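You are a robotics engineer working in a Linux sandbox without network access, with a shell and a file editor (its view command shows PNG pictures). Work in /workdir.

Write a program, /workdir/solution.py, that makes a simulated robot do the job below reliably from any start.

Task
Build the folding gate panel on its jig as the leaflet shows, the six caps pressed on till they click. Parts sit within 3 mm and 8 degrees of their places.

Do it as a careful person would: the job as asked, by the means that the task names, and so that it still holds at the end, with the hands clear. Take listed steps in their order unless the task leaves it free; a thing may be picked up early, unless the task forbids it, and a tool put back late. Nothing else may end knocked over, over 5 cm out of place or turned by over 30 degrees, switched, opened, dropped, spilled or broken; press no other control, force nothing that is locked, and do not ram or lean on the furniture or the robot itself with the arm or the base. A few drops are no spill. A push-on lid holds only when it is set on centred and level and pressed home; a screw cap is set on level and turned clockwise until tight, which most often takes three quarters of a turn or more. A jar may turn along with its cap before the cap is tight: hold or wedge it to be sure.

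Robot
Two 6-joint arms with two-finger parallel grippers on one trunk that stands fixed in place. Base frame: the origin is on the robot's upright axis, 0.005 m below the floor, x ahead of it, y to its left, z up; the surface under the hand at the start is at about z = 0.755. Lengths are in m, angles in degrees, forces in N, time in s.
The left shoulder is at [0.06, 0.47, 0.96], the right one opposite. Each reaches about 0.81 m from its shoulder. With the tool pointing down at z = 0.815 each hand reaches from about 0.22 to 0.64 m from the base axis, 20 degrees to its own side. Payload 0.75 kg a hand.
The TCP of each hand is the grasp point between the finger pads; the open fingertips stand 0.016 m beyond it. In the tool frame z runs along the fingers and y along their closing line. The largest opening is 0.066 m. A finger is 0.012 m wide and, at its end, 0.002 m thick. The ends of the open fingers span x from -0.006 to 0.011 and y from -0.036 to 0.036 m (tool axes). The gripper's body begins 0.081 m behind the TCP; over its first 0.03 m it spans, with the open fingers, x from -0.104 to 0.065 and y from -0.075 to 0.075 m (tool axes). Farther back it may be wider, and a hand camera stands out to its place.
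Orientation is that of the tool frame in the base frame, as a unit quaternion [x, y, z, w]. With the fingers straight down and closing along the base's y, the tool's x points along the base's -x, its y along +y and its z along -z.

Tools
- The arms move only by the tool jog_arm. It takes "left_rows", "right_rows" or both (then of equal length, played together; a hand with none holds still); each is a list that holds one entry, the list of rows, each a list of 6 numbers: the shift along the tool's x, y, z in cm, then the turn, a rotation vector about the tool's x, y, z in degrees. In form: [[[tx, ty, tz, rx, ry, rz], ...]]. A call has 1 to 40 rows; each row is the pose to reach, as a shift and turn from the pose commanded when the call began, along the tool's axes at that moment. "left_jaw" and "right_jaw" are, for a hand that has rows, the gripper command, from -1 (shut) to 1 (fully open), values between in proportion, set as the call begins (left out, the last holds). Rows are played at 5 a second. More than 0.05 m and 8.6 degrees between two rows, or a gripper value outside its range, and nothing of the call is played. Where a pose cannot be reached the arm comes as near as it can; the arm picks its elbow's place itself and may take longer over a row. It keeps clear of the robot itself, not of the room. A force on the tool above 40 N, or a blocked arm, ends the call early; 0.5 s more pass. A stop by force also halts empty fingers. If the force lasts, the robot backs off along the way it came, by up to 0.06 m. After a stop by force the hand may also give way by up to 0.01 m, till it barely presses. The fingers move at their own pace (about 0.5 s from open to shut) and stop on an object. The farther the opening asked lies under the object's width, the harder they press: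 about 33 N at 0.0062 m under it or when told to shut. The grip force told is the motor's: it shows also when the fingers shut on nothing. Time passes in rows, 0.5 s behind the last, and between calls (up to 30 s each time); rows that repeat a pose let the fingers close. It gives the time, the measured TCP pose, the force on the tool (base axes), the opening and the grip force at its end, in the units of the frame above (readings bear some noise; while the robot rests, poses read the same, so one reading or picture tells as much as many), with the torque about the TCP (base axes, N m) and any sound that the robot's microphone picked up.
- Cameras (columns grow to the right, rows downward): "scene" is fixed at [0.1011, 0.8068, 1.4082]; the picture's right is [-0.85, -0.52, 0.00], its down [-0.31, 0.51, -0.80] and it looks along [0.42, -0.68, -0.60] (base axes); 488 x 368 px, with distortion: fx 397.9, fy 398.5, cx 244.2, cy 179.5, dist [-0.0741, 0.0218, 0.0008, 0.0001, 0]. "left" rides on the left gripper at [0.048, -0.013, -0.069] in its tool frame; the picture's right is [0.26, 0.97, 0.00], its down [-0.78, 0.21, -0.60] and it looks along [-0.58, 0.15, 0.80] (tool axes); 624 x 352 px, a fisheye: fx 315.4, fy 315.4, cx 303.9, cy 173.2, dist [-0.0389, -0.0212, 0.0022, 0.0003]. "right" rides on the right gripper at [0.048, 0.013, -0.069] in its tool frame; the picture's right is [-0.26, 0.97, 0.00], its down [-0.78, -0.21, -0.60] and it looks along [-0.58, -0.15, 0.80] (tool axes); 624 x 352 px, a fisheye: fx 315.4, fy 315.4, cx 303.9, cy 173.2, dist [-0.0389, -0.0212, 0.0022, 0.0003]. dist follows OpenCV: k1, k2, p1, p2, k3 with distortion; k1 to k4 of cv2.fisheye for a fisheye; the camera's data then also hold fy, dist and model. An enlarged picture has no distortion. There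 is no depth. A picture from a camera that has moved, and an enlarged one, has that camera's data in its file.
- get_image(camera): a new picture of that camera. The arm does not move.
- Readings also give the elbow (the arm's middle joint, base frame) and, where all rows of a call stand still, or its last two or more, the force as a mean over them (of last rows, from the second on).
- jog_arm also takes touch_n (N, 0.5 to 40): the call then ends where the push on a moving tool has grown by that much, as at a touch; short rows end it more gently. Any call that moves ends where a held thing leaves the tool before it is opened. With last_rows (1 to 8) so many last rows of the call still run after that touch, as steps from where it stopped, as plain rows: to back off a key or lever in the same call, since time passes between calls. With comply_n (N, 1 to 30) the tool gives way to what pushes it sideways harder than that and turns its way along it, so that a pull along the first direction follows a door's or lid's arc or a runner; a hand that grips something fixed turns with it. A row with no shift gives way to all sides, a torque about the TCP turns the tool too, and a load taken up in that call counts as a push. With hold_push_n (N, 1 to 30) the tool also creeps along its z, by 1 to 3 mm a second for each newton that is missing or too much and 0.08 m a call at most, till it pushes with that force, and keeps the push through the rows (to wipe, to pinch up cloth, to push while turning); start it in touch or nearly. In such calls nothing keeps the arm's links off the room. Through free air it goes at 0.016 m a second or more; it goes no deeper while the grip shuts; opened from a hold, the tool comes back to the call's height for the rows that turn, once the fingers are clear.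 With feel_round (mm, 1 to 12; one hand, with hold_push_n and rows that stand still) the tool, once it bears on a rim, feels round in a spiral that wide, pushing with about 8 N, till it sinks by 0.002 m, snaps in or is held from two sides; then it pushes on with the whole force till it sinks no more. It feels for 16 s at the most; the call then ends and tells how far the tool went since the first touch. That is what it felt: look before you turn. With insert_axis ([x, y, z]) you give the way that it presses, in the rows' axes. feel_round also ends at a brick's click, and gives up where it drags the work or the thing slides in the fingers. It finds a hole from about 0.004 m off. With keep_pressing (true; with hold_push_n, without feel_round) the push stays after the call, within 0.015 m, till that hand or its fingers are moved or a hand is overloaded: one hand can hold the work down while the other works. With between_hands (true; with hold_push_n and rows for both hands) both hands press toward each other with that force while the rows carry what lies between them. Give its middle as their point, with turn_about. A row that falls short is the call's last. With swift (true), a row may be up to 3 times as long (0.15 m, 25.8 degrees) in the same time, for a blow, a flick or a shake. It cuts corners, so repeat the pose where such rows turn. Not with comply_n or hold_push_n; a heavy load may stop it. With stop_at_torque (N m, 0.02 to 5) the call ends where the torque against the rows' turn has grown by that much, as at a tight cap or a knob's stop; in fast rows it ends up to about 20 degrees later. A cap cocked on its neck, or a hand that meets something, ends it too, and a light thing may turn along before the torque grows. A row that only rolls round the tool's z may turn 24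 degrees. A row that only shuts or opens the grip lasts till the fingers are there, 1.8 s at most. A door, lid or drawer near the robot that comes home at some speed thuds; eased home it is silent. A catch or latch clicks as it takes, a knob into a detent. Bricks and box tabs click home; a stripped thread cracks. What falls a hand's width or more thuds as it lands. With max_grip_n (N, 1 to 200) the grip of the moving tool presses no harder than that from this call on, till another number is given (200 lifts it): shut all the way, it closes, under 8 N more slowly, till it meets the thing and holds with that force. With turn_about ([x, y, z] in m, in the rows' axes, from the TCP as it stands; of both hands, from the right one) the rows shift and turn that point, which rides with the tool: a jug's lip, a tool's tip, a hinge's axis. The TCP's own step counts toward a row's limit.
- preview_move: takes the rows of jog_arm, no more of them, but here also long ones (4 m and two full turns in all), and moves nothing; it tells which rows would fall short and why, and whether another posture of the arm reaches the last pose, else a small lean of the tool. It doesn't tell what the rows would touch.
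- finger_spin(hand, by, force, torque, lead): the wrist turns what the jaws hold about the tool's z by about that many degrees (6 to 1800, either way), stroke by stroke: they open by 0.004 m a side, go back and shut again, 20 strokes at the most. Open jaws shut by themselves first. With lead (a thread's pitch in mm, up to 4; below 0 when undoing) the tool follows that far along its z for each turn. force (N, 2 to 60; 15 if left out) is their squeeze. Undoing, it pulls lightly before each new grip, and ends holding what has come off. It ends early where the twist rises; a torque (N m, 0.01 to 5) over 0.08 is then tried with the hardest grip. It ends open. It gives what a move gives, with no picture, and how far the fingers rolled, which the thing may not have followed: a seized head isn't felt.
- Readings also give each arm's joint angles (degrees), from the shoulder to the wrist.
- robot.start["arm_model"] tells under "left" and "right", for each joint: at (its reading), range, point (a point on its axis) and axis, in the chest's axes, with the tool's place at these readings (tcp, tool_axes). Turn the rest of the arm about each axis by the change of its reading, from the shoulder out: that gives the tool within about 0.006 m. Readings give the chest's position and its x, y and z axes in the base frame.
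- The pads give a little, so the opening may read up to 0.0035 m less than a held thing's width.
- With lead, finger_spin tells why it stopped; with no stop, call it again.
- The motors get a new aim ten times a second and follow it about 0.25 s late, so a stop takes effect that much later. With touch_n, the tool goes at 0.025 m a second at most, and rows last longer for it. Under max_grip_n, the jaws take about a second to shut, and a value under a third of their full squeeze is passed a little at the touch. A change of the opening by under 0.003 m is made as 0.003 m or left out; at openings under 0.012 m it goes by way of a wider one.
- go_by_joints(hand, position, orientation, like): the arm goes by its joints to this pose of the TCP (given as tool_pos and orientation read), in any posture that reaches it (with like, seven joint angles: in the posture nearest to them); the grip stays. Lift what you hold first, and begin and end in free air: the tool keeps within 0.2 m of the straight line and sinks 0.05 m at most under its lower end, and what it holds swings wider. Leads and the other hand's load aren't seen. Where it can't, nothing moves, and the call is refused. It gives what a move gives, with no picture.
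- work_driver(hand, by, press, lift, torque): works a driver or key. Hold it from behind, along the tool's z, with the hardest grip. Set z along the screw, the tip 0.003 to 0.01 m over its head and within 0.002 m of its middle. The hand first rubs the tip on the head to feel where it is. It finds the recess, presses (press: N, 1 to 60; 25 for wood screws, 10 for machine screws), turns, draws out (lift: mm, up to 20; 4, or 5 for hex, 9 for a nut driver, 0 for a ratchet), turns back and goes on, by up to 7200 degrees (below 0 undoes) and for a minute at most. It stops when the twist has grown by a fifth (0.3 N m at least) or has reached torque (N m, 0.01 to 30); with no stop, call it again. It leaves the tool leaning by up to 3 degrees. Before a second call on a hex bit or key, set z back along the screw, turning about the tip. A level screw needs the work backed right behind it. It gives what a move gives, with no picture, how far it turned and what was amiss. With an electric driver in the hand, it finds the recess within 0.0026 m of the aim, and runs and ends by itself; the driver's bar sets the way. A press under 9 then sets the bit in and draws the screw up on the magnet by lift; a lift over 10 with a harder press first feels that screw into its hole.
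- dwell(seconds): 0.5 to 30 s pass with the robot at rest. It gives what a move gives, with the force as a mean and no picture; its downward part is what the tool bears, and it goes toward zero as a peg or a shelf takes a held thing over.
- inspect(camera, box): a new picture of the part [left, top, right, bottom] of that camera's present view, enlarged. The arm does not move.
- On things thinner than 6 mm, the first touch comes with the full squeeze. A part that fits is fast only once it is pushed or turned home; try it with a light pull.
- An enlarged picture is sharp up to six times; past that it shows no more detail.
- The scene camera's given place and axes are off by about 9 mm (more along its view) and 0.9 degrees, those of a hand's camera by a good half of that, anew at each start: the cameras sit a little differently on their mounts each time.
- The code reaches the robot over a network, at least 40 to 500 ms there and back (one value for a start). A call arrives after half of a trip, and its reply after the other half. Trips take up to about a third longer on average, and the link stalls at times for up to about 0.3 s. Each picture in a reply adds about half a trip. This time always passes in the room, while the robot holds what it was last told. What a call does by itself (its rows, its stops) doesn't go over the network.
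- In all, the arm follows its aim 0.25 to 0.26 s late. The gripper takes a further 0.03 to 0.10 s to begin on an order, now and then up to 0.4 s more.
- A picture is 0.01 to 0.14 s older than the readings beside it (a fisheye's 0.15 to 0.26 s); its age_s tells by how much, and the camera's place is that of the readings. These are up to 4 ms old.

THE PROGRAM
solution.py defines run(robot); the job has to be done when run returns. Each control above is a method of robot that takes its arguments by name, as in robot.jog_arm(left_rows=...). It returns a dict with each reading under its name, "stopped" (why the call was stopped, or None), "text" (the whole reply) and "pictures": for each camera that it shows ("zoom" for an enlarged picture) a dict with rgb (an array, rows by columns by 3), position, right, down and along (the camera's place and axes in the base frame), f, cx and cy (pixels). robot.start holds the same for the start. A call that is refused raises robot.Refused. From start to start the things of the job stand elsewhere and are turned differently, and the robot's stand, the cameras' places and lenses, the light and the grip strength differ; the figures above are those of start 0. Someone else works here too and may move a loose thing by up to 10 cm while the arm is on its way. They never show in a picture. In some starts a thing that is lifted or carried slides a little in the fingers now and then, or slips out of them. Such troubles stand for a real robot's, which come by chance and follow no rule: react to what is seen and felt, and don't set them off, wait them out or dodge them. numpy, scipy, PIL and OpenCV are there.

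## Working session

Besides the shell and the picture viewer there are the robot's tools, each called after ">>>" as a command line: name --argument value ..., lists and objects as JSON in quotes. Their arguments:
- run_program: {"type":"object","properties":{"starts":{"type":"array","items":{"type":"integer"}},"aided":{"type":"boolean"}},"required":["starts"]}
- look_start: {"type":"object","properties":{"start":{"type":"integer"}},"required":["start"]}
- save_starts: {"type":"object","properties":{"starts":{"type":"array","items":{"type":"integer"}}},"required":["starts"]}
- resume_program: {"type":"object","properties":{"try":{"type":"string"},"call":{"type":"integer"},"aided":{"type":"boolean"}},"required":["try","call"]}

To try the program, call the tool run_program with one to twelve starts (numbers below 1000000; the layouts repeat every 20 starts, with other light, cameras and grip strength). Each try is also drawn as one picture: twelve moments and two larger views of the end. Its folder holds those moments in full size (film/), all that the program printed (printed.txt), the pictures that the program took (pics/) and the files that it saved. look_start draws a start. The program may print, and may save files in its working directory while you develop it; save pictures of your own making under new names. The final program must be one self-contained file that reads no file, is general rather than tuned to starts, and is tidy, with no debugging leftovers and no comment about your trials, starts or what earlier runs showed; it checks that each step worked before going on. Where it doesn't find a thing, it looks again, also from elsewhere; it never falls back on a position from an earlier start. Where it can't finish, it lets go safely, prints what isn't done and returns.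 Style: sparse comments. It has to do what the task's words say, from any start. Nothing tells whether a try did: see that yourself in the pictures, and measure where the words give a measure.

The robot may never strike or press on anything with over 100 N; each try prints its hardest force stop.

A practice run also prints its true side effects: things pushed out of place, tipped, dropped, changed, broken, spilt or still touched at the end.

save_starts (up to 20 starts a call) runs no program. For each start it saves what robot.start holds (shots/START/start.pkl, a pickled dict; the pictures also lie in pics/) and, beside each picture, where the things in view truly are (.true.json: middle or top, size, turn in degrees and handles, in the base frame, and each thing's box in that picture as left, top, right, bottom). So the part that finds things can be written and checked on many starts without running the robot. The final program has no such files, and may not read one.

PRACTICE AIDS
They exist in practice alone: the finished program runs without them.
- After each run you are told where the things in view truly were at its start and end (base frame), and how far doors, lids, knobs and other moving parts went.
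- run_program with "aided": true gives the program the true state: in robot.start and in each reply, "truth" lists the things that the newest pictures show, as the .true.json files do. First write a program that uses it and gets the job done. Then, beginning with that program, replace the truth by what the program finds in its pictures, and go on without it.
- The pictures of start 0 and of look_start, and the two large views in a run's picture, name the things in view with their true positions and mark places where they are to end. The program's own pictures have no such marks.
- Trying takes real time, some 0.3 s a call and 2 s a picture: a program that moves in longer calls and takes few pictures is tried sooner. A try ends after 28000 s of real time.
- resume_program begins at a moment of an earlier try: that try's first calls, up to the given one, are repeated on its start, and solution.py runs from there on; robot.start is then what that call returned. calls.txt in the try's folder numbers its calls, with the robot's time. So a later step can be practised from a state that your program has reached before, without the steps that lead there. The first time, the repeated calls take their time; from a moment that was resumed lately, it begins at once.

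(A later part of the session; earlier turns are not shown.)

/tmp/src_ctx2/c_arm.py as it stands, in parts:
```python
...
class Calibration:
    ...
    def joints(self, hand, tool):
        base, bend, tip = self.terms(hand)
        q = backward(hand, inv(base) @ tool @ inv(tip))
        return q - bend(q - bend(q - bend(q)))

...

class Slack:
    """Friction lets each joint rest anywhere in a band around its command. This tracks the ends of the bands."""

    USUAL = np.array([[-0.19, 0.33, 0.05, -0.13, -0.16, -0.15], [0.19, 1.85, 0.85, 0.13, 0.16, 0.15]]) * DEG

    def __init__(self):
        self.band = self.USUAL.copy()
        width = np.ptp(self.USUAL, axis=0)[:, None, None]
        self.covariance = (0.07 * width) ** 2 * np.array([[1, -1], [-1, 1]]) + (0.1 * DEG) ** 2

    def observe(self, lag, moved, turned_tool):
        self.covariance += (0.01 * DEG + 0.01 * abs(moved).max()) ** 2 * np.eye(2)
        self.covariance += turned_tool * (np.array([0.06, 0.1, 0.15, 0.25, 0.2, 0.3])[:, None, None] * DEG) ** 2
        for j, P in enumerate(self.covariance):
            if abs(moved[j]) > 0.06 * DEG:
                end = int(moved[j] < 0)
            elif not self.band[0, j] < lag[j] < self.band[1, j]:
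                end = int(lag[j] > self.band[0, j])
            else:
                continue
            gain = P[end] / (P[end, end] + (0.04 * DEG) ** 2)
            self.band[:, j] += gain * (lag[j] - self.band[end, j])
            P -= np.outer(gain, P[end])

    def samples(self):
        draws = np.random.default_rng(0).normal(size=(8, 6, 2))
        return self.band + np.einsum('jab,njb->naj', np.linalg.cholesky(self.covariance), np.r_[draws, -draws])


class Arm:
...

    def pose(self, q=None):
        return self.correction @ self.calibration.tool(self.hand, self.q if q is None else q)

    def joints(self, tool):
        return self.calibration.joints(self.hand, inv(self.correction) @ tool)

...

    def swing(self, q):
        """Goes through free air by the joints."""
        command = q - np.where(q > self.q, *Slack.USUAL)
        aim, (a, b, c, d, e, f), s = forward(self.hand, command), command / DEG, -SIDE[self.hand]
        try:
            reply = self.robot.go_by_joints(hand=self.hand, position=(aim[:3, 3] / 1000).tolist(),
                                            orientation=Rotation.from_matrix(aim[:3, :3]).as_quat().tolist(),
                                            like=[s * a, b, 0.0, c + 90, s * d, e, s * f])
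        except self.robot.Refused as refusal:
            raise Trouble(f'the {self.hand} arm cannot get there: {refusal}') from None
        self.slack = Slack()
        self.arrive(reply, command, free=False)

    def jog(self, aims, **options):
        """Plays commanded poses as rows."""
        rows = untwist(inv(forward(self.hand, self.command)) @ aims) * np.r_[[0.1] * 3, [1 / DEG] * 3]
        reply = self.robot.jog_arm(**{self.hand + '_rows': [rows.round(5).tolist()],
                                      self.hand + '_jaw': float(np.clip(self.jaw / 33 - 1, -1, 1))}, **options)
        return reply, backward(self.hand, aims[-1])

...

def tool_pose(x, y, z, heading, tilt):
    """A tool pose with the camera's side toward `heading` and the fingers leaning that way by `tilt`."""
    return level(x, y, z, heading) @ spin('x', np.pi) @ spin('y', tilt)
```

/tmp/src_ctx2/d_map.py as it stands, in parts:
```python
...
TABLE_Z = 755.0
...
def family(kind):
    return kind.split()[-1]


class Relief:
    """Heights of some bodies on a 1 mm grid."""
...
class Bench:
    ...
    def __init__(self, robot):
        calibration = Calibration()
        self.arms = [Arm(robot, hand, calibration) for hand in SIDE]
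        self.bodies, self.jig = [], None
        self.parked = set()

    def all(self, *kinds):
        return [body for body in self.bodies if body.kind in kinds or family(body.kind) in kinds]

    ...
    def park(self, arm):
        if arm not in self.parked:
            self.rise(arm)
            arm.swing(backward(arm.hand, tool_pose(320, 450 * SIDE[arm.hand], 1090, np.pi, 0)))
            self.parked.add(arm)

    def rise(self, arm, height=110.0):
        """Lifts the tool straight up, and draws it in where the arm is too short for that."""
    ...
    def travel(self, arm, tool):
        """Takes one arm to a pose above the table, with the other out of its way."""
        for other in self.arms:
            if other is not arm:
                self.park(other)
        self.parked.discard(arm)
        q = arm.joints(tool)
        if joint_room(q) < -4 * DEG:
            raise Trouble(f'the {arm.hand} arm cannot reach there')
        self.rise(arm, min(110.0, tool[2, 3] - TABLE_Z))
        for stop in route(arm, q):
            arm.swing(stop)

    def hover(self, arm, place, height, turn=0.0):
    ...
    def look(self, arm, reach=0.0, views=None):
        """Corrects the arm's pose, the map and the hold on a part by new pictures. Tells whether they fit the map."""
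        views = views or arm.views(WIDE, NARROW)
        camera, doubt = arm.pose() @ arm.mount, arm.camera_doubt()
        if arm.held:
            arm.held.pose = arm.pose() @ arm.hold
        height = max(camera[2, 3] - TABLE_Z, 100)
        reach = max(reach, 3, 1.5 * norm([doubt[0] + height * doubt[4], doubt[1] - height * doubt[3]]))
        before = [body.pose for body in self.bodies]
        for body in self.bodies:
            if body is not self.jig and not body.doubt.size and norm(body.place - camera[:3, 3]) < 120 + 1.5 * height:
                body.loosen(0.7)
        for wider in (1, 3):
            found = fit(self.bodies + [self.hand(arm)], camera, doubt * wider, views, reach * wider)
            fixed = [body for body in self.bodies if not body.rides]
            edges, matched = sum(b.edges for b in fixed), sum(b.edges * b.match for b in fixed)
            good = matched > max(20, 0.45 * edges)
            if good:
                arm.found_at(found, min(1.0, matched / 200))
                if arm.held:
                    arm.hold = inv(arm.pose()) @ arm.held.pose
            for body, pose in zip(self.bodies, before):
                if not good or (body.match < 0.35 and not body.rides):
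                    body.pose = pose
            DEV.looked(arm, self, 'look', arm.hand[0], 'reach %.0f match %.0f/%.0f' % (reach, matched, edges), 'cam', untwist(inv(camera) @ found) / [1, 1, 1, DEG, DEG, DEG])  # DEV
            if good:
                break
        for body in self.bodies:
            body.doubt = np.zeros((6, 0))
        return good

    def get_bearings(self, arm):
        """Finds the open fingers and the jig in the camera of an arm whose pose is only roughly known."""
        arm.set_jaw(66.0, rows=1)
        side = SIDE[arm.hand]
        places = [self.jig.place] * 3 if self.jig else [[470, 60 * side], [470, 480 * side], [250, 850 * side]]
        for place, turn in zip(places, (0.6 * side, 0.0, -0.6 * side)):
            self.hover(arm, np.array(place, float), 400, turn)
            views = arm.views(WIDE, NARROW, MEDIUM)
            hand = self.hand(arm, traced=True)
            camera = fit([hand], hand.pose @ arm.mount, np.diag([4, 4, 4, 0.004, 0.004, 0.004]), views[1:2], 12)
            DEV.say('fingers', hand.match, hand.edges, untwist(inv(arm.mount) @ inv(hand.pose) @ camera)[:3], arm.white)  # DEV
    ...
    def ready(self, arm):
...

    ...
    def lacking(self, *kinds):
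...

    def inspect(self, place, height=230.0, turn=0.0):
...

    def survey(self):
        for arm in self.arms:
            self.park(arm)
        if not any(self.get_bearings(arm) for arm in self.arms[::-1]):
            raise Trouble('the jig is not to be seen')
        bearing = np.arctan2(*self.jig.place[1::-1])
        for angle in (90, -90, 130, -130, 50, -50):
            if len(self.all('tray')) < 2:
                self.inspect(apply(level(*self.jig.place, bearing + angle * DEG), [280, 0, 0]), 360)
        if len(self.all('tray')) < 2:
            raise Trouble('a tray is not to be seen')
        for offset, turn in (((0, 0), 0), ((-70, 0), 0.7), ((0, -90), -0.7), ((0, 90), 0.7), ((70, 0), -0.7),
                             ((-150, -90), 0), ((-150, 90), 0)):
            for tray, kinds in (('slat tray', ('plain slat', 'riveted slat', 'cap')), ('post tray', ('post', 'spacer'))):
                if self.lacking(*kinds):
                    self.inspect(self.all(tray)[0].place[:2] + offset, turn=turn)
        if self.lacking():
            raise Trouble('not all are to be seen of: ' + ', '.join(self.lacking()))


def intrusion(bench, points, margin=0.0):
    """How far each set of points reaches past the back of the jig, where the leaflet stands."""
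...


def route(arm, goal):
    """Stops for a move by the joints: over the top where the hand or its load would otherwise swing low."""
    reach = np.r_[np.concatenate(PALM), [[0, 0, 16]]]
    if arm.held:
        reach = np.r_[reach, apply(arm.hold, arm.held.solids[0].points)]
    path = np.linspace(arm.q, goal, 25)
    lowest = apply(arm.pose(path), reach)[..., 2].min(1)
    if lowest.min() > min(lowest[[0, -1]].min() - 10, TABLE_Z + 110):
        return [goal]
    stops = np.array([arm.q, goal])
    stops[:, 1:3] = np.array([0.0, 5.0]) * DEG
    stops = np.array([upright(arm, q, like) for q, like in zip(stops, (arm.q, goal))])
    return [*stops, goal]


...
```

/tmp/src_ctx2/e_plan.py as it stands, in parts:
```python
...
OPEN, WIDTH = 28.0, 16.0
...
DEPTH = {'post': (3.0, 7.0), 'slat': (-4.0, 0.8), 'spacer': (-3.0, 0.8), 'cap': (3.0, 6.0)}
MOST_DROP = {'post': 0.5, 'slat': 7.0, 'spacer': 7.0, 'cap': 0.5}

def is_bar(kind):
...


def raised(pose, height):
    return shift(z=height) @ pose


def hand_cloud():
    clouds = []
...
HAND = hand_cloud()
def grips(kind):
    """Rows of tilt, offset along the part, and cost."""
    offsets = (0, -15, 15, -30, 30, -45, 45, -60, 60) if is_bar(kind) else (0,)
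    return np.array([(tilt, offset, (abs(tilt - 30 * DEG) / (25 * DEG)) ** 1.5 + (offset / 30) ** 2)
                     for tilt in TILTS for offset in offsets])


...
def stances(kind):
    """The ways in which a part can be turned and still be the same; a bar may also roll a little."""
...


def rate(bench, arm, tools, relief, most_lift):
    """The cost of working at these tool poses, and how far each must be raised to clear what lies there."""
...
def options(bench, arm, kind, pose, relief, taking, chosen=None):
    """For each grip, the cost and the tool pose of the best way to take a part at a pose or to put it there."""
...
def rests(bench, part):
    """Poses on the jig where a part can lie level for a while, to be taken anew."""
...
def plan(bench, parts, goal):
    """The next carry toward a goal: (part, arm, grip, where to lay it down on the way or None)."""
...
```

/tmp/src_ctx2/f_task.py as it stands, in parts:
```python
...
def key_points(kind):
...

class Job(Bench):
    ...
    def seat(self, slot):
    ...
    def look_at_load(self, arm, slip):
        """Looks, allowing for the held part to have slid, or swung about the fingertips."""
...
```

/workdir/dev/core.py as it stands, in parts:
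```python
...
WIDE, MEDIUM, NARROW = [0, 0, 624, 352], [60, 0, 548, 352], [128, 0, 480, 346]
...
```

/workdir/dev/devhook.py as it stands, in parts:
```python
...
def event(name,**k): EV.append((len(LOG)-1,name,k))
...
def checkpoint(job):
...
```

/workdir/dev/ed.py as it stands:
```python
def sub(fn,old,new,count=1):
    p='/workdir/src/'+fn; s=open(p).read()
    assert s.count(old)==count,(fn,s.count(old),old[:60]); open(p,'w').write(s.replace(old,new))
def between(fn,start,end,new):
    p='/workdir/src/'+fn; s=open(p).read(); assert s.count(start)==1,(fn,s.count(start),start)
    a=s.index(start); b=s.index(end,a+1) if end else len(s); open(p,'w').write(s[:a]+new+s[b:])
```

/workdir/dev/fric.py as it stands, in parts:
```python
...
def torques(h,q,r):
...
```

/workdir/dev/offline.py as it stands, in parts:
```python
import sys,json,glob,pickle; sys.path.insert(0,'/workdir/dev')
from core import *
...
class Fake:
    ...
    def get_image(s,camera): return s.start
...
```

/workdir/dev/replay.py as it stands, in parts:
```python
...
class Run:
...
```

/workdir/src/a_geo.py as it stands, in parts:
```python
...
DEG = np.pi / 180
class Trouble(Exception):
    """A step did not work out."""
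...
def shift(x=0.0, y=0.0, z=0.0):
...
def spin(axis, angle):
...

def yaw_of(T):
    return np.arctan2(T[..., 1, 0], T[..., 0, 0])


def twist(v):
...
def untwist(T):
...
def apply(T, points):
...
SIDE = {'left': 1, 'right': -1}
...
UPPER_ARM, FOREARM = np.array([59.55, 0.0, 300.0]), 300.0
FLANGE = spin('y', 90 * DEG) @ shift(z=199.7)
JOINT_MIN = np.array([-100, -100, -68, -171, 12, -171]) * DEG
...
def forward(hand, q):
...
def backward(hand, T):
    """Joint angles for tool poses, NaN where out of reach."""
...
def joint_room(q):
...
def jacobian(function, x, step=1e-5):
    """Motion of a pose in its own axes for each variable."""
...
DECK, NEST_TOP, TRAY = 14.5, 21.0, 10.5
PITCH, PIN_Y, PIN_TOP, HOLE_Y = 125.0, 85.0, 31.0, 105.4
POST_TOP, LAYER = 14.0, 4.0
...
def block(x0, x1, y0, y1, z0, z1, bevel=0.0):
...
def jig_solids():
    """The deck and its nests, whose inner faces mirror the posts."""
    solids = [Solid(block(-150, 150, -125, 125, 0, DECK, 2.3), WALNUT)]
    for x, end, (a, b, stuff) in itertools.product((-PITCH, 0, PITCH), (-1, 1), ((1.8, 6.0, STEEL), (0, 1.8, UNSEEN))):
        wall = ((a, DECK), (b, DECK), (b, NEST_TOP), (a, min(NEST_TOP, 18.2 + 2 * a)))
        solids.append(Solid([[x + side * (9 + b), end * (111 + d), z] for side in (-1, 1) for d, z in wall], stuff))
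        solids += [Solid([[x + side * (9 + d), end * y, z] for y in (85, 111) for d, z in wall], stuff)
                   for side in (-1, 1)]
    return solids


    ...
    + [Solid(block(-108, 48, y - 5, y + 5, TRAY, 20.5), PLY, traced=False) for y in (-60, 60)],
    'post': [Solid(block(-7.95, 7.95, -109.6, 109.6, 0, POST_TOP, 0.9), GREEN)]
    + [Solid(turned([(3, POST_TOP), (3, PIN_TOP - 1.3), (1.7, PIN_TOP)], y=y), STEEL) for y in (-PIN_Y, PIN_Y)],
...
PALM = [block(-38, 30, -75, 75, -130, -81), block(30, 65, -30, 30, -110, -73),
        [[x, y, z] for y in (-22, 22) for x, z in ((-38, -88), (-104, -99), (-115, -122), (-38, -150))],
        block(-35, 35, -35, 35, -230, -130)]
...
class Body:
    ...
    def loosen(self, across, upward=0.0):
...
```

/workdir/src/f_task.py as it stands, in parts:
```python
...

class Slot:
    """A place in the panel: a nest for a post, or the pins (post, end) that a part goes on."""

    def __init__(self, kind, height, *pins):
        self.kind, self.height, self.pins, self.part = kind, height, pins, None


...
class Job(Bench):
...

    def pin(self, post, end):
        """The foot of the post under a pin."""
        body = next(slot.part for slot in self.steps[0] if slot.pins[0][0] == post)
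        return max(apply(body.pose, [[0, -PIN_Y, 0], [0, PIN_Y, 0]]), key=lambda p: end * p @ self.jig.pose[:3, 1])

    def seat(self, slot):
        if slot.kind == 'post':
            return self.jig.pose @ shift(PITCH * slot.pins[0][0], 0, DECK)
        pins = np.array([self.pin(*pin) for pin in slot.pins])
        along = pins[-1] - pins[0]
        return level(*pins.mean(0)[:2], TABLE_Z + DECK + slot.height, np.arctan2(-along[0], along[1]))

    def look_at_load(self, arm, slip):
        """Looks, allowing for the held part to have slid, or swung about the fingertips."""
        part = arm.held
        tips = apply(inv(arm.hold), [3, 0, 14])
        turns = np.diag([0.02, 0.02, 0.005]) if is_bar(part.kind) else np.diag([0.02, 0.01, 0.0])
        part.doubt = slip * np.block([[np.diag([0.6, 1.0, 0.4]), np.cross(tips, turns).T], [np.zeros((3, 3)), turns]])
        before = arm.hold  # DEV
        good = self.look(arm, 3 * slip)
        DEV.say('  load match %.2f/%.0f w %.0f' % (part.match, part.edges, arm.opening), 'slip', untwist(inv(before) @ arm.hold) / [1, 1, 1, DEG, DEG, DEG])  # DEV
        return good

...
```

```bash
cd /workdir && python - <<'EOF'
import sys; sys.path.insert(0,'/workdir/dev')
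from ed import *
sub('a_geo.py','0, DECK, 2.3)','0, DECK, 2.4)')
sub('a_geo.py','block(-7.95, 7.95, -109.6, 109.6, 0, POST_TOP, 0.9)','block(-7.9, 7.9, -109.5, 109.5, 0, POST_TOP, 0.8)')
sub('a_geo.py',"FLANGE = spin('y', 90 * DEG) @ shift(z=199.7)","WRIST = 199.7\nFLANGE = spin('y', 90 * DEG) @ shift(z=WRIST)")
between('c_arm.py','class Slack:','    def pose(self, q=None)','''class Friction:
    """A soft joint only follows its command once its torque reaches a limit. This learns the limits."""

    STIFFNESS = np.array([1.3, 3.0, 2.6, 0.55, 1.3, 0.6]) / DEG
    SAG = np.array([0, 0.9, 0.35, 0, 0, 0]) * DEG

    def __init__(self):
        self.levels = np.array([[-0.25, -1.6, -1.0, -0.09, -0.29, -0.04], [0.25, 3.2, 1.3, 0.1, 0.29, 0.04]])
        self.counts = np.full((2, 6), 0.5)

    @staticmethod
    def load(q):
        return np.r_[1, 0.62 + 0.5 * np.sin(q[1] + 0.2), 1, 1, 1, 1]

    def limits(self, q):
        """The torques at which the joints slide forward, and back."""
        return self.levels * self.load(q)

    def command(self, q, torque):
        return q - self.SAG * self.load(q) - torque / self.STIFFNESS

    def observe(self, q, torque, moved):
        level = torque / self.load(q)
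        slid = np.array([moved > 0.15 * DEG, moved < -0.15 * DEG]) & (moved * (level - self.levels.mean(0)) < 0)
        self.counts = np.minimum(self.counts + slid, 6)
        self.levels += slid * (level - self.levels) / self.counts


class Arm:
    def __init__(self, robot, hand, calibration):
        self.robot, self.hand, self.calibration = robot, hand, calibration
        self.correction = np.eye(4)
        self.friction = Friction()
        self.white = self.seen_at = self.held = self.hold = None
        self.read(robot.start)
        self.jaw = self.opening
        picture = robot.get_image(camera=hand)['pictures'][hand]
        camera = shift(*np.multiply(picture['position'], 1000))
        camera[:3, :3] = Rotation.from_matrix(np.c_[picture['right'], picture['down'], picture['along']]).as_matrix()
        self.mount = inv(forward(hand, self.q)) @ camera

    def read(self, reply):
        """Merges the joint and pose readings, which are both rounded, and works out the joint torques."""
        j, s = reply[self.hand + '_joint angles'], -SIDE[self.hand]
        q = np.array([s * j[0], j[1], j[3] - 90, s * j[4], j[5], s * j[6]]) * DEG
        pose = shift(*np.multiply(reply[self.hand + '_tool_pos'], 1000))
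        pose[:3, :3] = Rotation.from_quat(reply[self.hand + '_orientation']).as_matrix()
        weight = np.r_[[10.0] * 3, [1400.0] * 3]
        A = np.r_[jacobian(lambda x: forward(self.hand, x), q) * weight[:, None], 2000 * np.eye(6)]
        b = np.r_[untwist(inv(forward(self.hand, q)) @ pose) * weight, np.zeros(6)]
        self.q = q + np.linalg.lstsq(A, b, rcond=None)[0]
        force = reply.get(self.hand + '_mean force', reply[self.hand + '_wrist_force'])
        self.torque = self.torque_of([0, 0, -WRIST], force, reply[self.hand + '_ft_torque']) * [1, 1, 1, 1, 1, 0]
        self.opening = 1000 * reply[self.hand + '_gripper_width']
        self.reply = reply

    def torque_of(self, point, force, moment=(0, 0, 0)):
        """The joint torques for a load at a point of the tool."""
        axes = forward(self.hand, self.q)[:3, :3]
        J = jacobian(lambda x: forward(self.hand, x) @ shift(*point), self.q)
        return np.r_[force @ axes / 1000, moment @ axes] @ J

    @property
    def command(self):
        return self.friction.command(self.q, self.torque)

    @property
    def play(self):
        """How far each command may go forward, and back, before the joint follows."""
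        play = (self.torque - self.friction.limits(self.q)) / Friction.STIFFNESS
        return np.array([np.maximum(play[0], 0), np.minimum(play[1], 0)])

    @property
    def push(self):
        """How hard the tool bears down, in N."""
        return ((self.torque - self.friction.limits(self.q)[0])[1] / self.torque_of([0, 0, 0], [0, 0, 1])[1])

''')
between('c_arm.py','    def swing(self, q)','def tool_pose','''    def jog(self, aims, free=True):
        """Plays commanded poses as rows. The last is repeated, for a steady force reading."""
        rows = untwist(inv(forward(self.hand, self.command)) @ aims) * np.r_[[0.1] * 3, [1 / DEG] * 3]
        rows = rows.round(5).tolist()
        before = self.q
        self.read(self.robot.jog_arm(**{self.hand + '_rows': [rows + rows[-1:] * 2],
                                        self.hand + '_jaw': float(np.clip(self.jaw / 33 - 1, -1, 1))}))
        if self.reply['stopped']:
            raise Trouble(f'the {self.hand} arm was stopped: {self.reply["stopped"]}')
        if self.held and self.jaw == 0 and self.opening < 8:
            raise Trouble(f'the {self.held.kind} slipped out')
        if free:
            self.friction.observe(self.q, self.torque, self.q - before)

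    def swing(self, stops):
        """Goes through free air by the joints."""
        ends = [self.friction.command(b, np.where(b > a, *self.friction.limits(b)))
                for a, b in zip([self.q, *stops], stops)]
        commands = []
        for a, b in zip([self.command, *ends], ends):
            poses = forward(self.hand, np.linspace(a, b, 21))
            steps = untwist(inv(poses[:-1]) @ poses[1:]).reshape(-1, 2, 3)
            count = np.ceil(20 * (norm(steps, axis=2) / [35, 7 * DEG]).max() + 0.01)
            commands += list(np.linspace(a, b, int(count) + 1)[1:])
        for part in np.array_split(commands, np.ceil(len(commands) / 38)):
            self.jog(forward(self.hand, part))
            if abs(self.command - part[-1]).max() > 8 * DEG:
                raise Trouble(f'the {self.hand} arm cannot get there')

    def glide(self, goal, step=20.0, poised=False):
        """Moves the tool in a straight line, taking up the play of each joint first; if poised, also for going down."""
        start = self.pose()
        way = untwist(inv(start) @ goal)
        count = int(np.clip(np.ceil(max(norm(way[:3]) / step, norm(way[3:]) / (4 * DEG))), 1, 30))
        path = self.joints(np.array([start @ twist(way * k / count) for k in range(count + 1)]))
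        if joint_room(path[1:]).min() < -4 * DEG:
            raise Trouble(f'the {self.hand} arm cannot reach there')
        torque, states = np.clip(self.torque, *self.friction.limits(self.q)), []
        for a, b in zip(path, path[1:]):
            torque = np.where(abs(b - a) < 0.03 * DEG, torque, np.where(b > a, *self.friction.limits(b)))
            states += [(b, torque)] if states else [(a, torque), (b, torque)]
        if poised:
            states.append((b, np.r_[torque[0], min(torque[1], 0.8 * self.friction.limits(b)[0, 1]), torque[2:]]))
        self.jog(forward(self.hand, np.array([self.friction.command(*state) for state in states])))

    def bear(self, q, point, force):
        """Loads the joints so that, standing at q, a point of the tool pushes straight down with that force."""
        low, high = self.friction.limits(q)
        torque = np.r_[0, low[1], (low + high)[2:] / 2] + self.torque_of(point, [0, 0, force])
        commands = np.linspace(self.command, self.friction.command(q, torque), 3 + int(abs(force - self.push) / 4))
        self.jog(forward(self.hand, commands[1:]), free=False)

    def misses(self, goal, points):
        return apply(self.pose(), points) - apply(goal, points)

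    def best_shift(self, goal, points, upward=0.4):
        """The shift of the command that brings some tool points nearest to their goal, and how near."""
        weight = np.array([1, 1, upward]) / np.sqrt(len(points))
        miss = (self.misses(goal, points) * weight).ravel()
        moved = apply(self.pose(self.q + 1e-5 * np.eye(6)), points) - apply(self.pose(), points)
        slopes = (moved * weight).reshape(6, -1) / 1e-5
        turns = inv(jacobian(lambda x: forward(self.hand, x), self.command))[:, :3]
        per_joint = inv(turns[:3])
        wanted = -np.linalg.lstsq(slopes.T @ turns @ per_joint, miss, rcond=None)[0]
        play = self.play

        def cost(changes, plays):
            change = (changes @ (turns @ per_joint).T)[:, None]
            taken_up = np.clip(change, plays[:, 1], plays[:, 0])
            unready = 50 * (plays[:, 0, 1] - taken_up[..., 1])
            return (((miss + (change - taken_up) @ slopes) ** 2).sum(-1) + unready ** 2).mean(-1)
        lattice = np.stack(np.meshgrid(*[np.linspace(-1, 1, 41)] * 3), -1).reshape(-1, 3)
        changes = wanted + play[:, :3].mean(0) + lattice * (0.9 * np.ptp(play[:, :3], axis=0) + 0.1 * DEG)
        plain = cost(changes, play[None])
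        few = np.argsort(plain)[:3000]
        errors = np.random.default_rng(0).normal(0, 0.05 * DEG, (8, 1, 6))
        total = plain[few] + cost(changes[few], play + np.r_[errors, -errors]) + 0.1 * norm(changes[few] / DEG, axis=1)
        best = few[total.argmin()]
        return per_joint @ changes[best], np.sqrt(plain[best])

    def nudge(self, by, free=True):
        shifts = np.linspace(0, by, 2 + int(norm(by) / 6))[1:]
        self.jog(forward(self.hand, self.command) @ shift(*shifts.T), free)

    def settle(self, goal, points, within, height=1.5, tries=10):
        """Corrects till the points are that near their goal. Plain shifts are more exact than moves that turn."""
        nudges = 0
        for _ in range(tries):
            miss = self.misses(goal, points)
            DEV.event('settle', miss=miss)  # DEV
            if (norm(miss[:, :2], axis=1).max() < within and abs(miss[:, 2].mean()) < height
                    and np.ptp(miss[:, 2]) < 2 * height):
                return True
            by, left = self.best_shift(goal, points, min(0.4, within / height))
            if left < 0.9 * within and nudges < 3:
                DEV.event('nudge', left=left)  # DEV
                self.nudge(by)
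                nudges += 1
            else:
                DEV.event('glide')  # DEV
                self.glide(raised(goal, 0.5 * height), poised=True)
                nudges = 0
            within *= 1.04
        return False

    def set_jaw(self, opening, rows=1):
        self.jaw = opening
        self.jog(forward(self.hand, np.tile(self.command, (rows, 1))), free=False)


''')
sub('e_plan.py','''def raised(pose, height):
    return shift(z=height) @ pose


''','')
sub('a_geo.py','def yaw_of(T):','''def raised(pose, height):
    return shift(z=height) @ pose


def yaw_of(T):''')
sub('e_plan.py',"'slat': 7.0, 'spacer': 7.0","'slat': 3.0, 'spacer': 7.0")
sub('e_plan.py',"(0, -15, 15, -30, 30, -45, 45, -60, 60)","(0, -12, 12, -24, 24, -36, 36, -48, 48, -60, 60)")
s=open('src/d_map.py').read().replace(", rows=1)",")"); open('src/d_map.py','w').write(s)
sub('d_map.py',"arm.swing(backward(arm.hand, tool_pose(320, 450 * SIDE[arm.hand], 1090, np.pi, 0)))",
 "rest = backward(arm.hand, tool_pose(380, 470 * SIDE[arm.hand], 1040, 0, 20 * DEG))\n            arm.swing(self.route(arm, np.r_[rest[:5], arm.q[5]]))")
sub('d_map.py','''        for stop in route(arm, q):
            arm.swing(stop)
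''','''        arm.swing(self.route(arm, q))

    def route(self, arm, goal):
        """Stops for a move by the joints, drawn in and up as far as the hand and its load need to pass clear."""
        points = np.r_[np.concatenate(PALM), [[0, 0, 16]]]
        if arm.held:
            points = np.r_[points, apply(arm.hold, arm.held.solids[0].points)]
        for share in np.linspace(0, 1, 7):
            stops = np.array([arm.q, arm.q, goal, goal])
            stops[1:3, 1:3] += share * (np.array([-5, 0]) * DEG - stops[1:3, 1:3])
            swept = apply(arm.pose(np.r_[np.linspace(stops[1], stops[2], 25), stops[::3]]), points)
            lowest, beyond = swept[..., 2].min(1), intrusion(self, swept, 15) if self.jig else np.zeros(27)
            if lowest.min() > min(lowest[-2:].min() - 3, TABLE_Z + 90) and beyond.max() < beyond[-2:].max() + 3:
                break
        return stops[1:] if share else [goal]
''')
between('d_map.py','\n\ndef route(arm, goal)',None,'')
sub('d_map.py','''        before = [body.pose for body in self.bodies]
        for body in self.bodies:
            if body is not self.jig and not body.doubt.size and norm(body.place - camera[:3, 3]) < 120 + 1.5 * height:
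                body.loosen(0.7)
''','''        before = [body.pose for body in self.bodies]
        sought = [body for body in self.bodies if body.doubt.size]
        for body in self.bodies:
            if body is not self.jig and body not in sought:
                body.loosen(0.15 if body.slot else 0.7)
''')
sub('d_map.py',"if not good or (body.match < 0.35 and not body.rides):","if not (good and (body.rides or body in sought and body.match > 0.35)):")
between('f_task.py','    def look_at_load',None,'''    def look_at_load(self, arm, slip=1.0):
        """Looks, allowing for the held part to have slid, or swung about the fingertips."""
        part, views = arm.held, arm.views(WIDE, NARROW)
        before = arm.hold
        for slip in (slip, 4 * slip):
            tips = apply(inv(arm.hold), TIPS[0])
            turns = np.diag([0.02, 0.003, 0.004]) if is_bar(part.kind) else np.diag([0.01, 0.003, 0.0])
            part.doubt = slip * np.block([[np.diag([0.6, 1.0, 0.5]), np.cross(tips, turns).T], [0 * turns, turns]])
            good = self.look(arm, 3 * slip, views)
            DEV.say('  load match %.2f/%.0f w %.0f' % (part.match, part.edges, arm.opening), 'slip', untwist(inv(before) @ arm.hold) / [1, 1, 1, DEG, DEG, DEG])  # DEV
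            if good and part.match > 0.65:
                return
        if not good or part.match < 0.45:
            raise Trouble(f'the {part.kind} is not to be made out in the fingers')

    def find(self, arm, part, doubt):
        part.loosen(doubt)
        if not self.look(arm, 2 * doubt) or part.match < 0.5:
            self.lose(part)
            raise Trouble(f'the {part.kind} is not where it should be')

    def lose(self, part):
        self.bodies.remove(part)
        self.leads = [part.place[:2]] + self.leads[:1]

    def take(self, part, arm, grip):
        self.ready(arm)
        relief = Relief([b for b in self.bodies if b is not part], 2)
        tool = options(self, arm, part.kind, part.pose, relief, True, grip)[1][0]
        where = inv(part.pose) @ tool
        self.leads = [part.place[:2]]
        arm.jaw = 50.0
        self.travel(arm, self.above(arm, tool, 70))
        self.find(arm, part, 4)
        clear = part.solids[0].points[:, 2].max() - apply(where, HAND)[:, 2].min() + 6
        arm.jaw = OPEN
        arm.glide(raised(part.pose @ where, clear), 12, poised=True)
        self.find(arm, part, 2)
        part.failures += 1
        arm.settle(raised(part.pose @ where, clear), TIPS, 2.5, 4)
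        arm.glide(raised(part.pose @ where, 2.5), 6, poised=True)
        arm.settle(part.pose @ where, TIPS, 1.0, 0.8, tries=5)
        DEV.say('TAKE miss', arm.misses(part.pose @ where, TIPS)[0], 'push', arm.push)  # DEV
        arm.hold = inv(arm.pose()) @ part.pose
        arm.set_jaw(0.0, rows=2)
        if not 10 < arm.opening < 19:
            raise Trouble(f'the fingers missed the {part.kind}')
        arm.held, part.rides = part, True
        arm.glide(raised(arm.pose(), 40.0), 8)
        self.look_at_load(arm, 2)
        part.failures -= 1

    def above(self, arm, tool, height):
        heights = np.arange(height, 25, -5.0)
        tools = raised(tool, heights)
        return tools[np.minimum(joint_room(arm.joints(tools)), 0).argmax()]

    def put(self, arm, seat, mouth=0.0, guides=()):
        """Brings the held part to its seat, where the guides begin to lead it `mouth` mm higher up."""
        part = arm.held
        relief = Relief([b for b in self.bodies if b is not part], 2)
        turns, extra = stances(part.kind)
        tools = seat() @ turns @ inv(arm.hold)
        cost, lifts = rate(self, arm, tools, relief, MOST_DROP[family(part.kind)] + 4)
        best = np.argmin(cost + extra + 0.1 * np.nan_to_num(abs(arm.joints(tools) - arm.q).max(1)))
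        if not np.isfinite(cost[best]):
            raise Trouble(f'the {part.kind} cannot be set down as it is held')
        aside = np.zeros(2)

        def goal(height):
            return shift(*aside, height) @ seat() @ turns[best] @ inv(arm.hold), apply(arm.hold, key_points(part.kind))

        def lower(*heights):
            for height in heights:
                if arm.push < 2:
                    arm.nudge(arm.best_shift(*goal(height))[0], free=False)
                    DEV.say('  DOWN %.1f' % height, arm.misses(*goal(height)).ravel(), 'push', arm.push)  # DEV
        approach = goal(0.0)[0]
        if guides and not is_bar(part.kind):
            approach = shift(*-22 * approach[:2, 0] / norm(approach[:2, 0]) * (approach[2, 0] > 0.2)) @ approach
        self.travel(arm, self.above(arm, approach, 60))
        for guide in guides:
            guide.loosen(0.2 if is_bar(part.kind) else 0.6)
        self.look_at_load(arm, 1.5)
        DEV.say('  guides', *[untwist(inv(self.jig.pose) @ g.pose)[:2] for g in guides])  # DEV
        for aside in SEARCH:
            arm.glide(goal(mouth + 7)[0], 12, poised=True)
            self.look_at_load(arm)
            arm.settle(*goal(mouth + 3), 0.7 if guides else 0.9 if mouth else 2.5)
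            DEV.say('SETTLED', arm.misses(*goal(mouth + 3)).ravel(), 'play %.2f' % (arm.play[0, 1] / DEG))  # DEV
            if not mouth:
                break
            lower(mouth - 1.5, mouth - 5)
            self.look_at_load(arm)
            DEV.say('SEEN', arm.misses(*goal(mouth)).ravel())  # DEV
            if arm.misses(*goal(mouth))[:, 2].max() < -2.3:
                break
            arm.glide(raised(arm.pose(), 6.0), 6)
        else:
            raise Trouble(f'the {part.kind} does not go on')
        if part.kind == 'cap' and mouth:
            lower(mouth - 7, mouth - 9)
            for force in range(4, 33, 4):
                height = arm.misses(*goal(0.0))[0, 2]
                arm.bear(arm.joints(goal(height)[0]), goal(0.0)[1][0], force)
                DEV.say('PRESS', force, arm.misses(*goal(0.0)).ravel(), arm.push, arm.reply[arm.hand + '_mean force'], arm.opening, untwist(inv(goal(0.0)[0]) @ arm.pose())[3:] / DEG)  # DEV
                if 'click' in arm.reply['text']:
                    DEV.say([line for line in arm.reply['text'].split('\\n') if 'click' in line])  # DEV
                    break
            arm.bear(arm.q, goal(0.0)[1][0], 0)
            self.look_at_load(arm, 2)
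            DEV.say('PRESSED', arm.misses(*goal(0.0)).ravel())  # DEV
        else:
            lower(*np.arange(lifts[best] - 0.5, max(mouth - 7, lifts[best]), 6)[::-1])
        self.let_go(arm)
        part.pose = seat()
        part.loosen(1.5, 3 if is_bar(part.kind) else 0)
        for guide in guides:
            guide.loosen(0.4)
        good = self.look(arm, 4)
        off = apply(inv(seat()) @ part.pose, key_points(part.kind)) - key_points(part.kind)
        DEV.say('PUT %.2f/%.0f' % (part.match, part.edges), off.ravel())  # DEV
        if not good or part.match < 0.5:
            self.lose(part)
        if part not in self.bodies or mouth and abs(off).max() > 3:
            raise Trouble(f'the {part.kind} does not lie as it should')
        part.pose = level(*part.place[:2], seat()[2, 3], yaw_of(part.pose))

    def let_go(self, arm):
        if arm.held:
            arm.held.pose, arm.held.rides = arm.pose() @ arm.hold, False
        arm.held = None
        arm.set_jaw(OPEN, rows=2)
        arm.glide(self.above(arm, arm.pose(), 45), 8)
        arm.set_jaw(50.0)

    def carry(self, slot):
        """Brings one part to a slot, or a stage nearer to it."""
        part, arm, grip, rest = plan(self, [b for b in self.all(slot.kind) if not b.slot], self.seat(slot))
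        self.take(part, arm, grip)
        if rest is not None:
            part.rested += 1
            self.put(arm, lambda: rest)
        else:
            guides = [self.post(post) for post, end in slot.pins if end]
            self.put(arm, lambda: self.seat(slot), PIN_TOP - slot.height if guides else NEST_TOP - DECK, guides)
            slot.part, part.slot = part, slot
            DEV.say('DONE', slot.kind, slot.pins)  # DEV

    def empty_hands(self):
        """After a mishap, lays down what is still held and opens the fingers."""
        for arm in self.arms:
            part = arm.held
            if part and arm.opening > 8:
                self.rise(arm)
                relief = Relief([b for b in self.bodies if b is not part], 2)
                tools = stances(part.kind)[0] @ inv(arm.hold)
                rest = min(rests(self, part), key=lambda pose: rate(self, arm, pose @ tools, relief, 4)[0].min())
                part.failures += 1
                self.put(arm, lambda: rest)
            elif arm.jaw < 50:
                self.let_go(arm)
                if part:
                    self.lose(part)

    def fill(self, slot):
        for _ in range(8):
            try:
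                self.empty_hands()
                self.survey()
                DEV.checkpoint(self)  # DEV
                self.carry(slot)
            except Trouble as trouble:
                print(f'Trying again: {trouble}.')
                DEV.say('TROUBLE', trouble)  # DEV
            if slot.part:
                return
        raise Trouble(f'a {slot.kind} could not be fitted')

    def build(self):
        for slot in itertools.chain(*self.steps):
            if not slot.part:
                self.fill(slot)


def run(robot):
    job = Job(robot)
    job.build()
    for arm in job.arms:
        job.park(arm)
''')
between('f_task.py','    def pin(self','    def seat','''    def post(self, number):
        return next(slot.part for slot in self.steps[0] if slot.pins[0][0] == number)

    def pin(self, post, end):
        """The foot of the post under a pin."""
        feet = apply(self.post(post).pose, [[0, -PIN_Y, 0], [0, PIN_Y, 0]])
        return max(feet, key=lambda foot: end * foot @ self.jig.pose[:3, 1])

''')
sub('f_task.py','class Slot:','''TIPS = np.array([[3.0, 0, 15]])
SEARCH = np.array([[0, 0], [0, 0], [1.3, 0], [-1.3, 0], [0, 1.3], [0, -1.3]])


class Slot:''')
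between('d_map.py','    def survey(self)','        bearing = np.arctan2(*self.jig','''    def survey(self):
        """Looks around till the map holds the jig, the trays and all parts."""
        if not self.jig and not any(self.get_bearings(arm) for arm in self.arms[::-1]):
            raise Trouble('the jig is not to be seen')
        for turn, place in itertools.product((0, 0.9), self.leads):
            if self.lacking():
                self.inspect(place, turn=turn)
''')
sub('d_map.py',"self.parked = set()","self.parked, self.leads = set(), []")
EOF
python dev/build.py dev; python - <<'EOF'
import sys; sys.path.insert(0,'/workdir/dev')
from offline import *
print(backward('left',tool_pose(380,470,1040,0,20*DEG))/DEG, backward('left',tool_pose(320,450,1090,np.pi,0))/DEG)
b=Job(Fake(19)); a=b.arms[0]; print(a.q/DEG,a.torque,a.play/DEG,a.push,a.best_shift(raised(a.pose(),-3.),TIPS))
EOF
```

```text
[   0.    -19.93   26.57   -0.     63.36 -180.  ] [ -4.4  -18.38  13.36   0.    95.02  -4.4 ]
[-56.49  37.29 -35.81  -0.05  89.59 -56.18] [ 0.01 -0.18 -0.03 -0.01 -0.04 -0.  ] [[ 0.2   0.47  0.37  0.14  0.19  0.07]
 [-0.19 -1.12 -0.51 -0.21 -0.25 -0.07]] -2.69199539924023 (array([-2.1 , -1.91,  4.82]), np.float64(0.24236542004947445))
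```

```bash
cd /workdir && python - <<'EOF'
import sys; sys.path.insert(0,'/workdir/dev')
from ed import *
sub('d_map.py',"tool_pose(380, 470 * SIDE[arm.hand], 1040, 0, 20 * DEG)","tool_pose(350, 470 * SIDE[arm.hand], 1080, 0, 10 * DEG)")
EOF
python dev/build.py dev
```

```text
(no output)
```

>>> run_program --starts '[19,10,7]' --aided true

```text
start 19: the program ran to its end; ended at 927 s after 587 calls; force stops 1, the hardest at 47 N; side effects: gt under1 is still touched; gt spacer2 is still touched; picture: runs/018_start19/film.png
truly, at the start (base frame, m): gate jig middle [0.453, 0.021, 0.754], turned -85.0 degrees; gate post middle [0.414, 0.303, 0.77], turned -74.0 degrees; gate post middle [0.401, 0.349, 0.77], turned -74.0 degrees; gate post middle [0.388, 0.396, 0.77], turned -74.0 degrees; riveted slat middle [0.454, -0.229, 0.77], turned -85.0 degrees; plain slat middle [0.451, -0.188, 0.767], turned -85.0 degrees; riveted slat middle [0.461, -0.31, 0.77], turned -85.0 degrees; plain slat middle [0.458, -0.27, 0.767], turned -85.0 degrees; brass spacer middle [0.343, 0.221, 0.766], turned -74.0 degrees; brass spacer middle [0.401, 0.237, 0.766], turned -74.0 degrees; brass spacer middle [0.459, 0.254, 0.766], turned -74.0 degrees; brass spacer middle [0.516, 0.27, 0.766], turned -74.0 degrees; press cap middle [0.518, -0.37, 0.762], turned -85.0 degrees; press cap middle [0.323, -0.323, 0.751], turned 24.0 degrees; press cap middle [0.445, -0.368, 0.762], turned 5.0 degrees; press cap middle [0.487, -0.364, 0.762], turned 5.0 degrees
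truly, at the end (base frame, m): gate jig middle [0.453, 0.021, 0.754], turned -85.0 degrees; gate post middle [0.453, 0.021, 0.773], turned 95.0 degrees; gate post middle [0.442, 0.146, 0.773], turned 95.0 degrees; gate post middle [0.464, -0.103, 0.773], turned -85.0 degrees; riveted slat middle [0.447, 0.084, 0.777], turned 59.0 degrees; plain slat middle [0.447, 0.083, 0.778], turned -49.0 degrees; riveted slat middle [0.459, -0.041, 0.777], turned 59.0 degrees; plain slat middle [0.459, -0.04, 0.778], turned 131.0 degrees; brass spacer middle [0.38, -0.11, 0.774], turned -31.0 degrees; brass spacer middle [0.527, 0.153, 0.774], turned -112.0 degrees; brass spacer middle [0.549, -0.096, 0.778], turned -150.0 degrees; brass spacer middle [0.358, 0.139, 0.778], turned -116.0 degrees; press cap middle [0.518, -0.37, 0.762], turned -85.0 degrees; press cap middle [0.323, -0.323, 0.751], turned 24.0 degrees; press cap middle [0.445, -0.368, 0.762], turned 5.0 degrees; press cap middle [0.487, -0.364, 0.762], turned 5.0 degrees
Trying again: the right arm was stopped: stopped in row 4 (right hand): the force on the tool passed its limit at 47 N (the readings are from after the stop); the commanded pose is now the measured one.
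jog_arm(**{self.hand + '_rows': [rows + rows[-1:] * 2],
              ~~~~~~~~~~~~~~~~~~^^^^^^^^^^^^^^^^^^^^^^^^^^^^^^^^^^^^^^^^^^^^^^^^
                                    self.hand + '_jaw': float(np.clip(self.jaw / 33 - 1, -1, 1))}))
                                    ^^^^^^^^^^^^^^^^^^^^^^^^^^^^^^^^^^^^^^^^^^^^^^^^^^^^^^^^^^^^^^
  File "/workdir/dev/devhook.py", line 23, in f
    try: r=getattr(s._r,n)(**k)
           ~~~~~~~~~~~~~~~^^^^^
           ~~~~~~~~~~~~^^
Refused: row 1 steps farther than a row can; nothing moved

real 1246 s cpu 45 s

start 10: the program ran to its end; ended at 525 s after 213 calls; force stops 0; side effects: none; picture: runs/018_start10/film.png
truly, at the start (base frame, m): gate jig middle [0.44, 0.024, 0.753], turned -86.0 degrees; gate post middle [0.413, 0.343, 0.769], turned -105.0 degrees; gate post middle [0.426, 0.389, 0.769], turned -105.0 degrees; gate post middle [0.438, 0.435, 0.769], turned -105.0 degrees; riveted slat middle [0.438, -0.225, 0.768], turned -86.0 degrees; plain slat middle [0.435, -0.185, 0.765], turned -86.0 degrees; riveted slat middle [0.444, -0.307, 0.768], turned -86.0 degrees; plain slat middle [0.441, -0.266, 0.765], turned -86.0 degrees; brass spacer middle [0.311, 0.308, 0.764], turned -105.0 degrees; brass spacer middle [0.369, 0.292, 0.764], turned -105.0 degrees; brass spacer middle [0.427, 0.277, 0.764], turned -105.0 degrees; brass spacer middle [0.485, 0.261, 0.764], turned -105.0 degrees; press cap middle [0.305, -0.3, 0.749], turned 97.0 degrees; press cap middle [0.385, -0.368, 0.76], turned 4.0 degrees; press cap middle [0.502, -0.378, 0.76], turned -147.0 degrees; press cap middle [0.435, -0.367, 0.76], turned 32.0 degrees
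truly, at the end (base frame, m): gate jig middle [0.44, 0.024, 0.753], turned -86.0 degrees; gate post middle [0.413, 0.343, 0.769], turned -105.0 degrees; gate post middle [0.426, 0.389, 0.769], turned -105.0 degrees; gate post middle [0.438, 0.435, 0.769], turned -105.0 degrees; riveted slat middle [0.438, -0.225, 0.768], turned -86.0 degrees; plain slat middle [0.435, -0.185, 0.765], turned -86.0 degrees; riveted slat middle [0.444, -0.307, 0.768], turned -86.0 degrees; plain slat middle [0.441, -0.266, 0.765], turned -86.0 degrees; brass spacer middle [0.311, 0.308, 0.764], turned -105.0 degrees; brass spacer middle [0.369, 0.292, 0.764], turned -105.0 degrees; brass spacer middle [0.427, 0.277, 0.764], turned -105.0 degrees; brass spacer middle [0.485, 0.261, 0.764], turned -105.0 degrees; press cap middle [0.305, -0.3, 0.749], turned 97.0 degrees; press cap middle [0.385, -0.368, 0.76], turned 4.0 degrees; press cap middle [0.502, -0.378, 0.76], turned -147.0 degrees; press cap middle [0.435, -0.367, 0.76], turned 32.0 degrees
Trying again: the left arm cannot get there.
Trying again: the left arm cannot get there.
Trying again: the left arm cannot get there.
Trying again: the left arm cannot get there.
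Trying again: the left arm cannot get there.
Trying again: the left arm cannot get there.
Trying again: the left arm cannot get there.
Trying again: the left arm cannot get there.
Traceback (most recent call last):
  File "/workdir/dev/devhook.py", line 37, in go
    try: run(Proxy(robot))
         ~~~^^^^^^^^^^^^^^
  File "solution.py", line 1396, in run
    job.build()
    ~~~~~~~~~^^
  File "solution.py", line 1391, in build
    self.fill(slot)
    ~~~~~~~~~^^^^^^
  File "solution.py", line 1386, in fill
    raise Trouble(f'a {slot.kind} could not be fitted')
<run_path>.Trouble: a post could not be fitted

real 429 s cpu 40 s

start 7: the program ran to its end; ended at 999 s after 734 calls; force stops 1, the hardest at 40 N; side effects: none; picture: runs/018_start7/film.png
truly, at the start (base frame, m): gate jig middle [0.423, 0.053, 0.753], turned -79.0 degrees; gate post middle [0.336, 0.347, 0.769], turned -73.0 degrees; gate post middle [0.322, 0.393, 0.769], turned -73.0 degrees; gate post middle [0.308, 0.438, 0.769], turned -73.0 degrees; riveted slat middle [0.45, -0.196, 0.768], turned -79.0 degrees; plain slat middle [0.443, -0.155, 0.765], turned -79.0 degrees; riveted slat middle [0.466, -0.276, 0.768], turned -79.0 degrees; plain slat middle [0.458, -0.236, 0.765], turned -79.0 degrees; brass spacer middle [0.268, 0.263, 0.764], turned -73.0 degrees; brass spacer middle [0.325, 0.281, 0.764], turned -73.0 degrees; brass spacer middle [0.383, 0.298, 0.764], turned -73.0 degrees; brass spacer middle [0.44, 0.316, 0.764], turned -73.0 degrees; press cap middle [0.373, -0.351, 0.76], turned 11.0 degrees; press cap middle [0.323, -0.259, 0.749], turned 130.0 degrees; press cap middle [0.418, -0.328, 0.76], turned -126.0 degrees; press cap middle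 [0.493, -0.339, 0.76], turned 31.0 degrees
truly, at the end (base frame, m): gate jig middle [0.394, 0.06, 0.753], turned -85.0 degrees; gate post middle [0.394, 0.06, 0.772], turned 95.0 degrees; gate post middle [0.384, 0.184, 0.772], turned -86.0 degrees; gate post middle [0.404, -0.065, 0.772], turned -86.0 degrees; riveted slat middle [0.389, 0.122, 0.775], turned 58.0 degrees; plain slat middle [0.389, 0.122, 0.776], turned -50.0 degrees; riveted slat middle [0.399, -0.002, 0.775], turned 58.0 degrees; plain slat middle [0.399, -0.002, 0.776], turned 131.0 degrees; brass spacer middle [0.319, -0.071, 0.772], turned -4.0 degrees; brass spacer middle [0.469, 0.191, 0.772], turned -109.0 degrees; brass spacer middle [0.489, -0.058, 0.776], turned -75.0 degrees; brass spacer middle [0.299, 0.177, 0.776], turned -125.0 degrees; press cap middle [0.489, -0.058, 0.785], turned 94.0 degrees; press cap middle [0.323, -0.259, 0.749], turned 130.0 degrees; press cap middle [0.418, -0.328, 0.76], turned -126.0 degrees; press cap middle [0.493, -0.339, 0.76], turned 31.0 degrees
Trying again: the post is not where it should be.
Trying again: the right arm was stopped: stopped in row 3 (right hand): the force on the tool passed its limit at 40 N (the readings are from after the stop); the commanded pose is now the measured one.
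Trying again: the right arm was stopped: stopped in row 7 (right hand): the held thing left the tool; the commanded pose is now the measured one.
Trying again: the cap is not where it should be.
Trying again: not all are to be seen of: cap.
Trying again: the right arm cannot get there.
Trying again: the right arm cannot get there.
Trying again: the right arm cannot get there.
Trying again: the right arm cannot get there.
Traceback (most recent call last):
  File "/workdir/dev/devhook.py", line 37, in go
    try: run(Proxy(robot))
         ~~~^^^^^^^^^^^^^^
  File "solution.py", line 1396, in run
    job.build()
    ~~~~~~~~~^^
  File "solution.py", line 1391, in build
    self.fill(slot)
    ~~~~~~~~~^^^^^^
  File "solution.py", line 1386, in fill
    raise Trouble(f'a {slot.kind} could not be fitted')
<run_path>.Trouble: a cap could not be fitted

real 1401 s cpu 58 s
```

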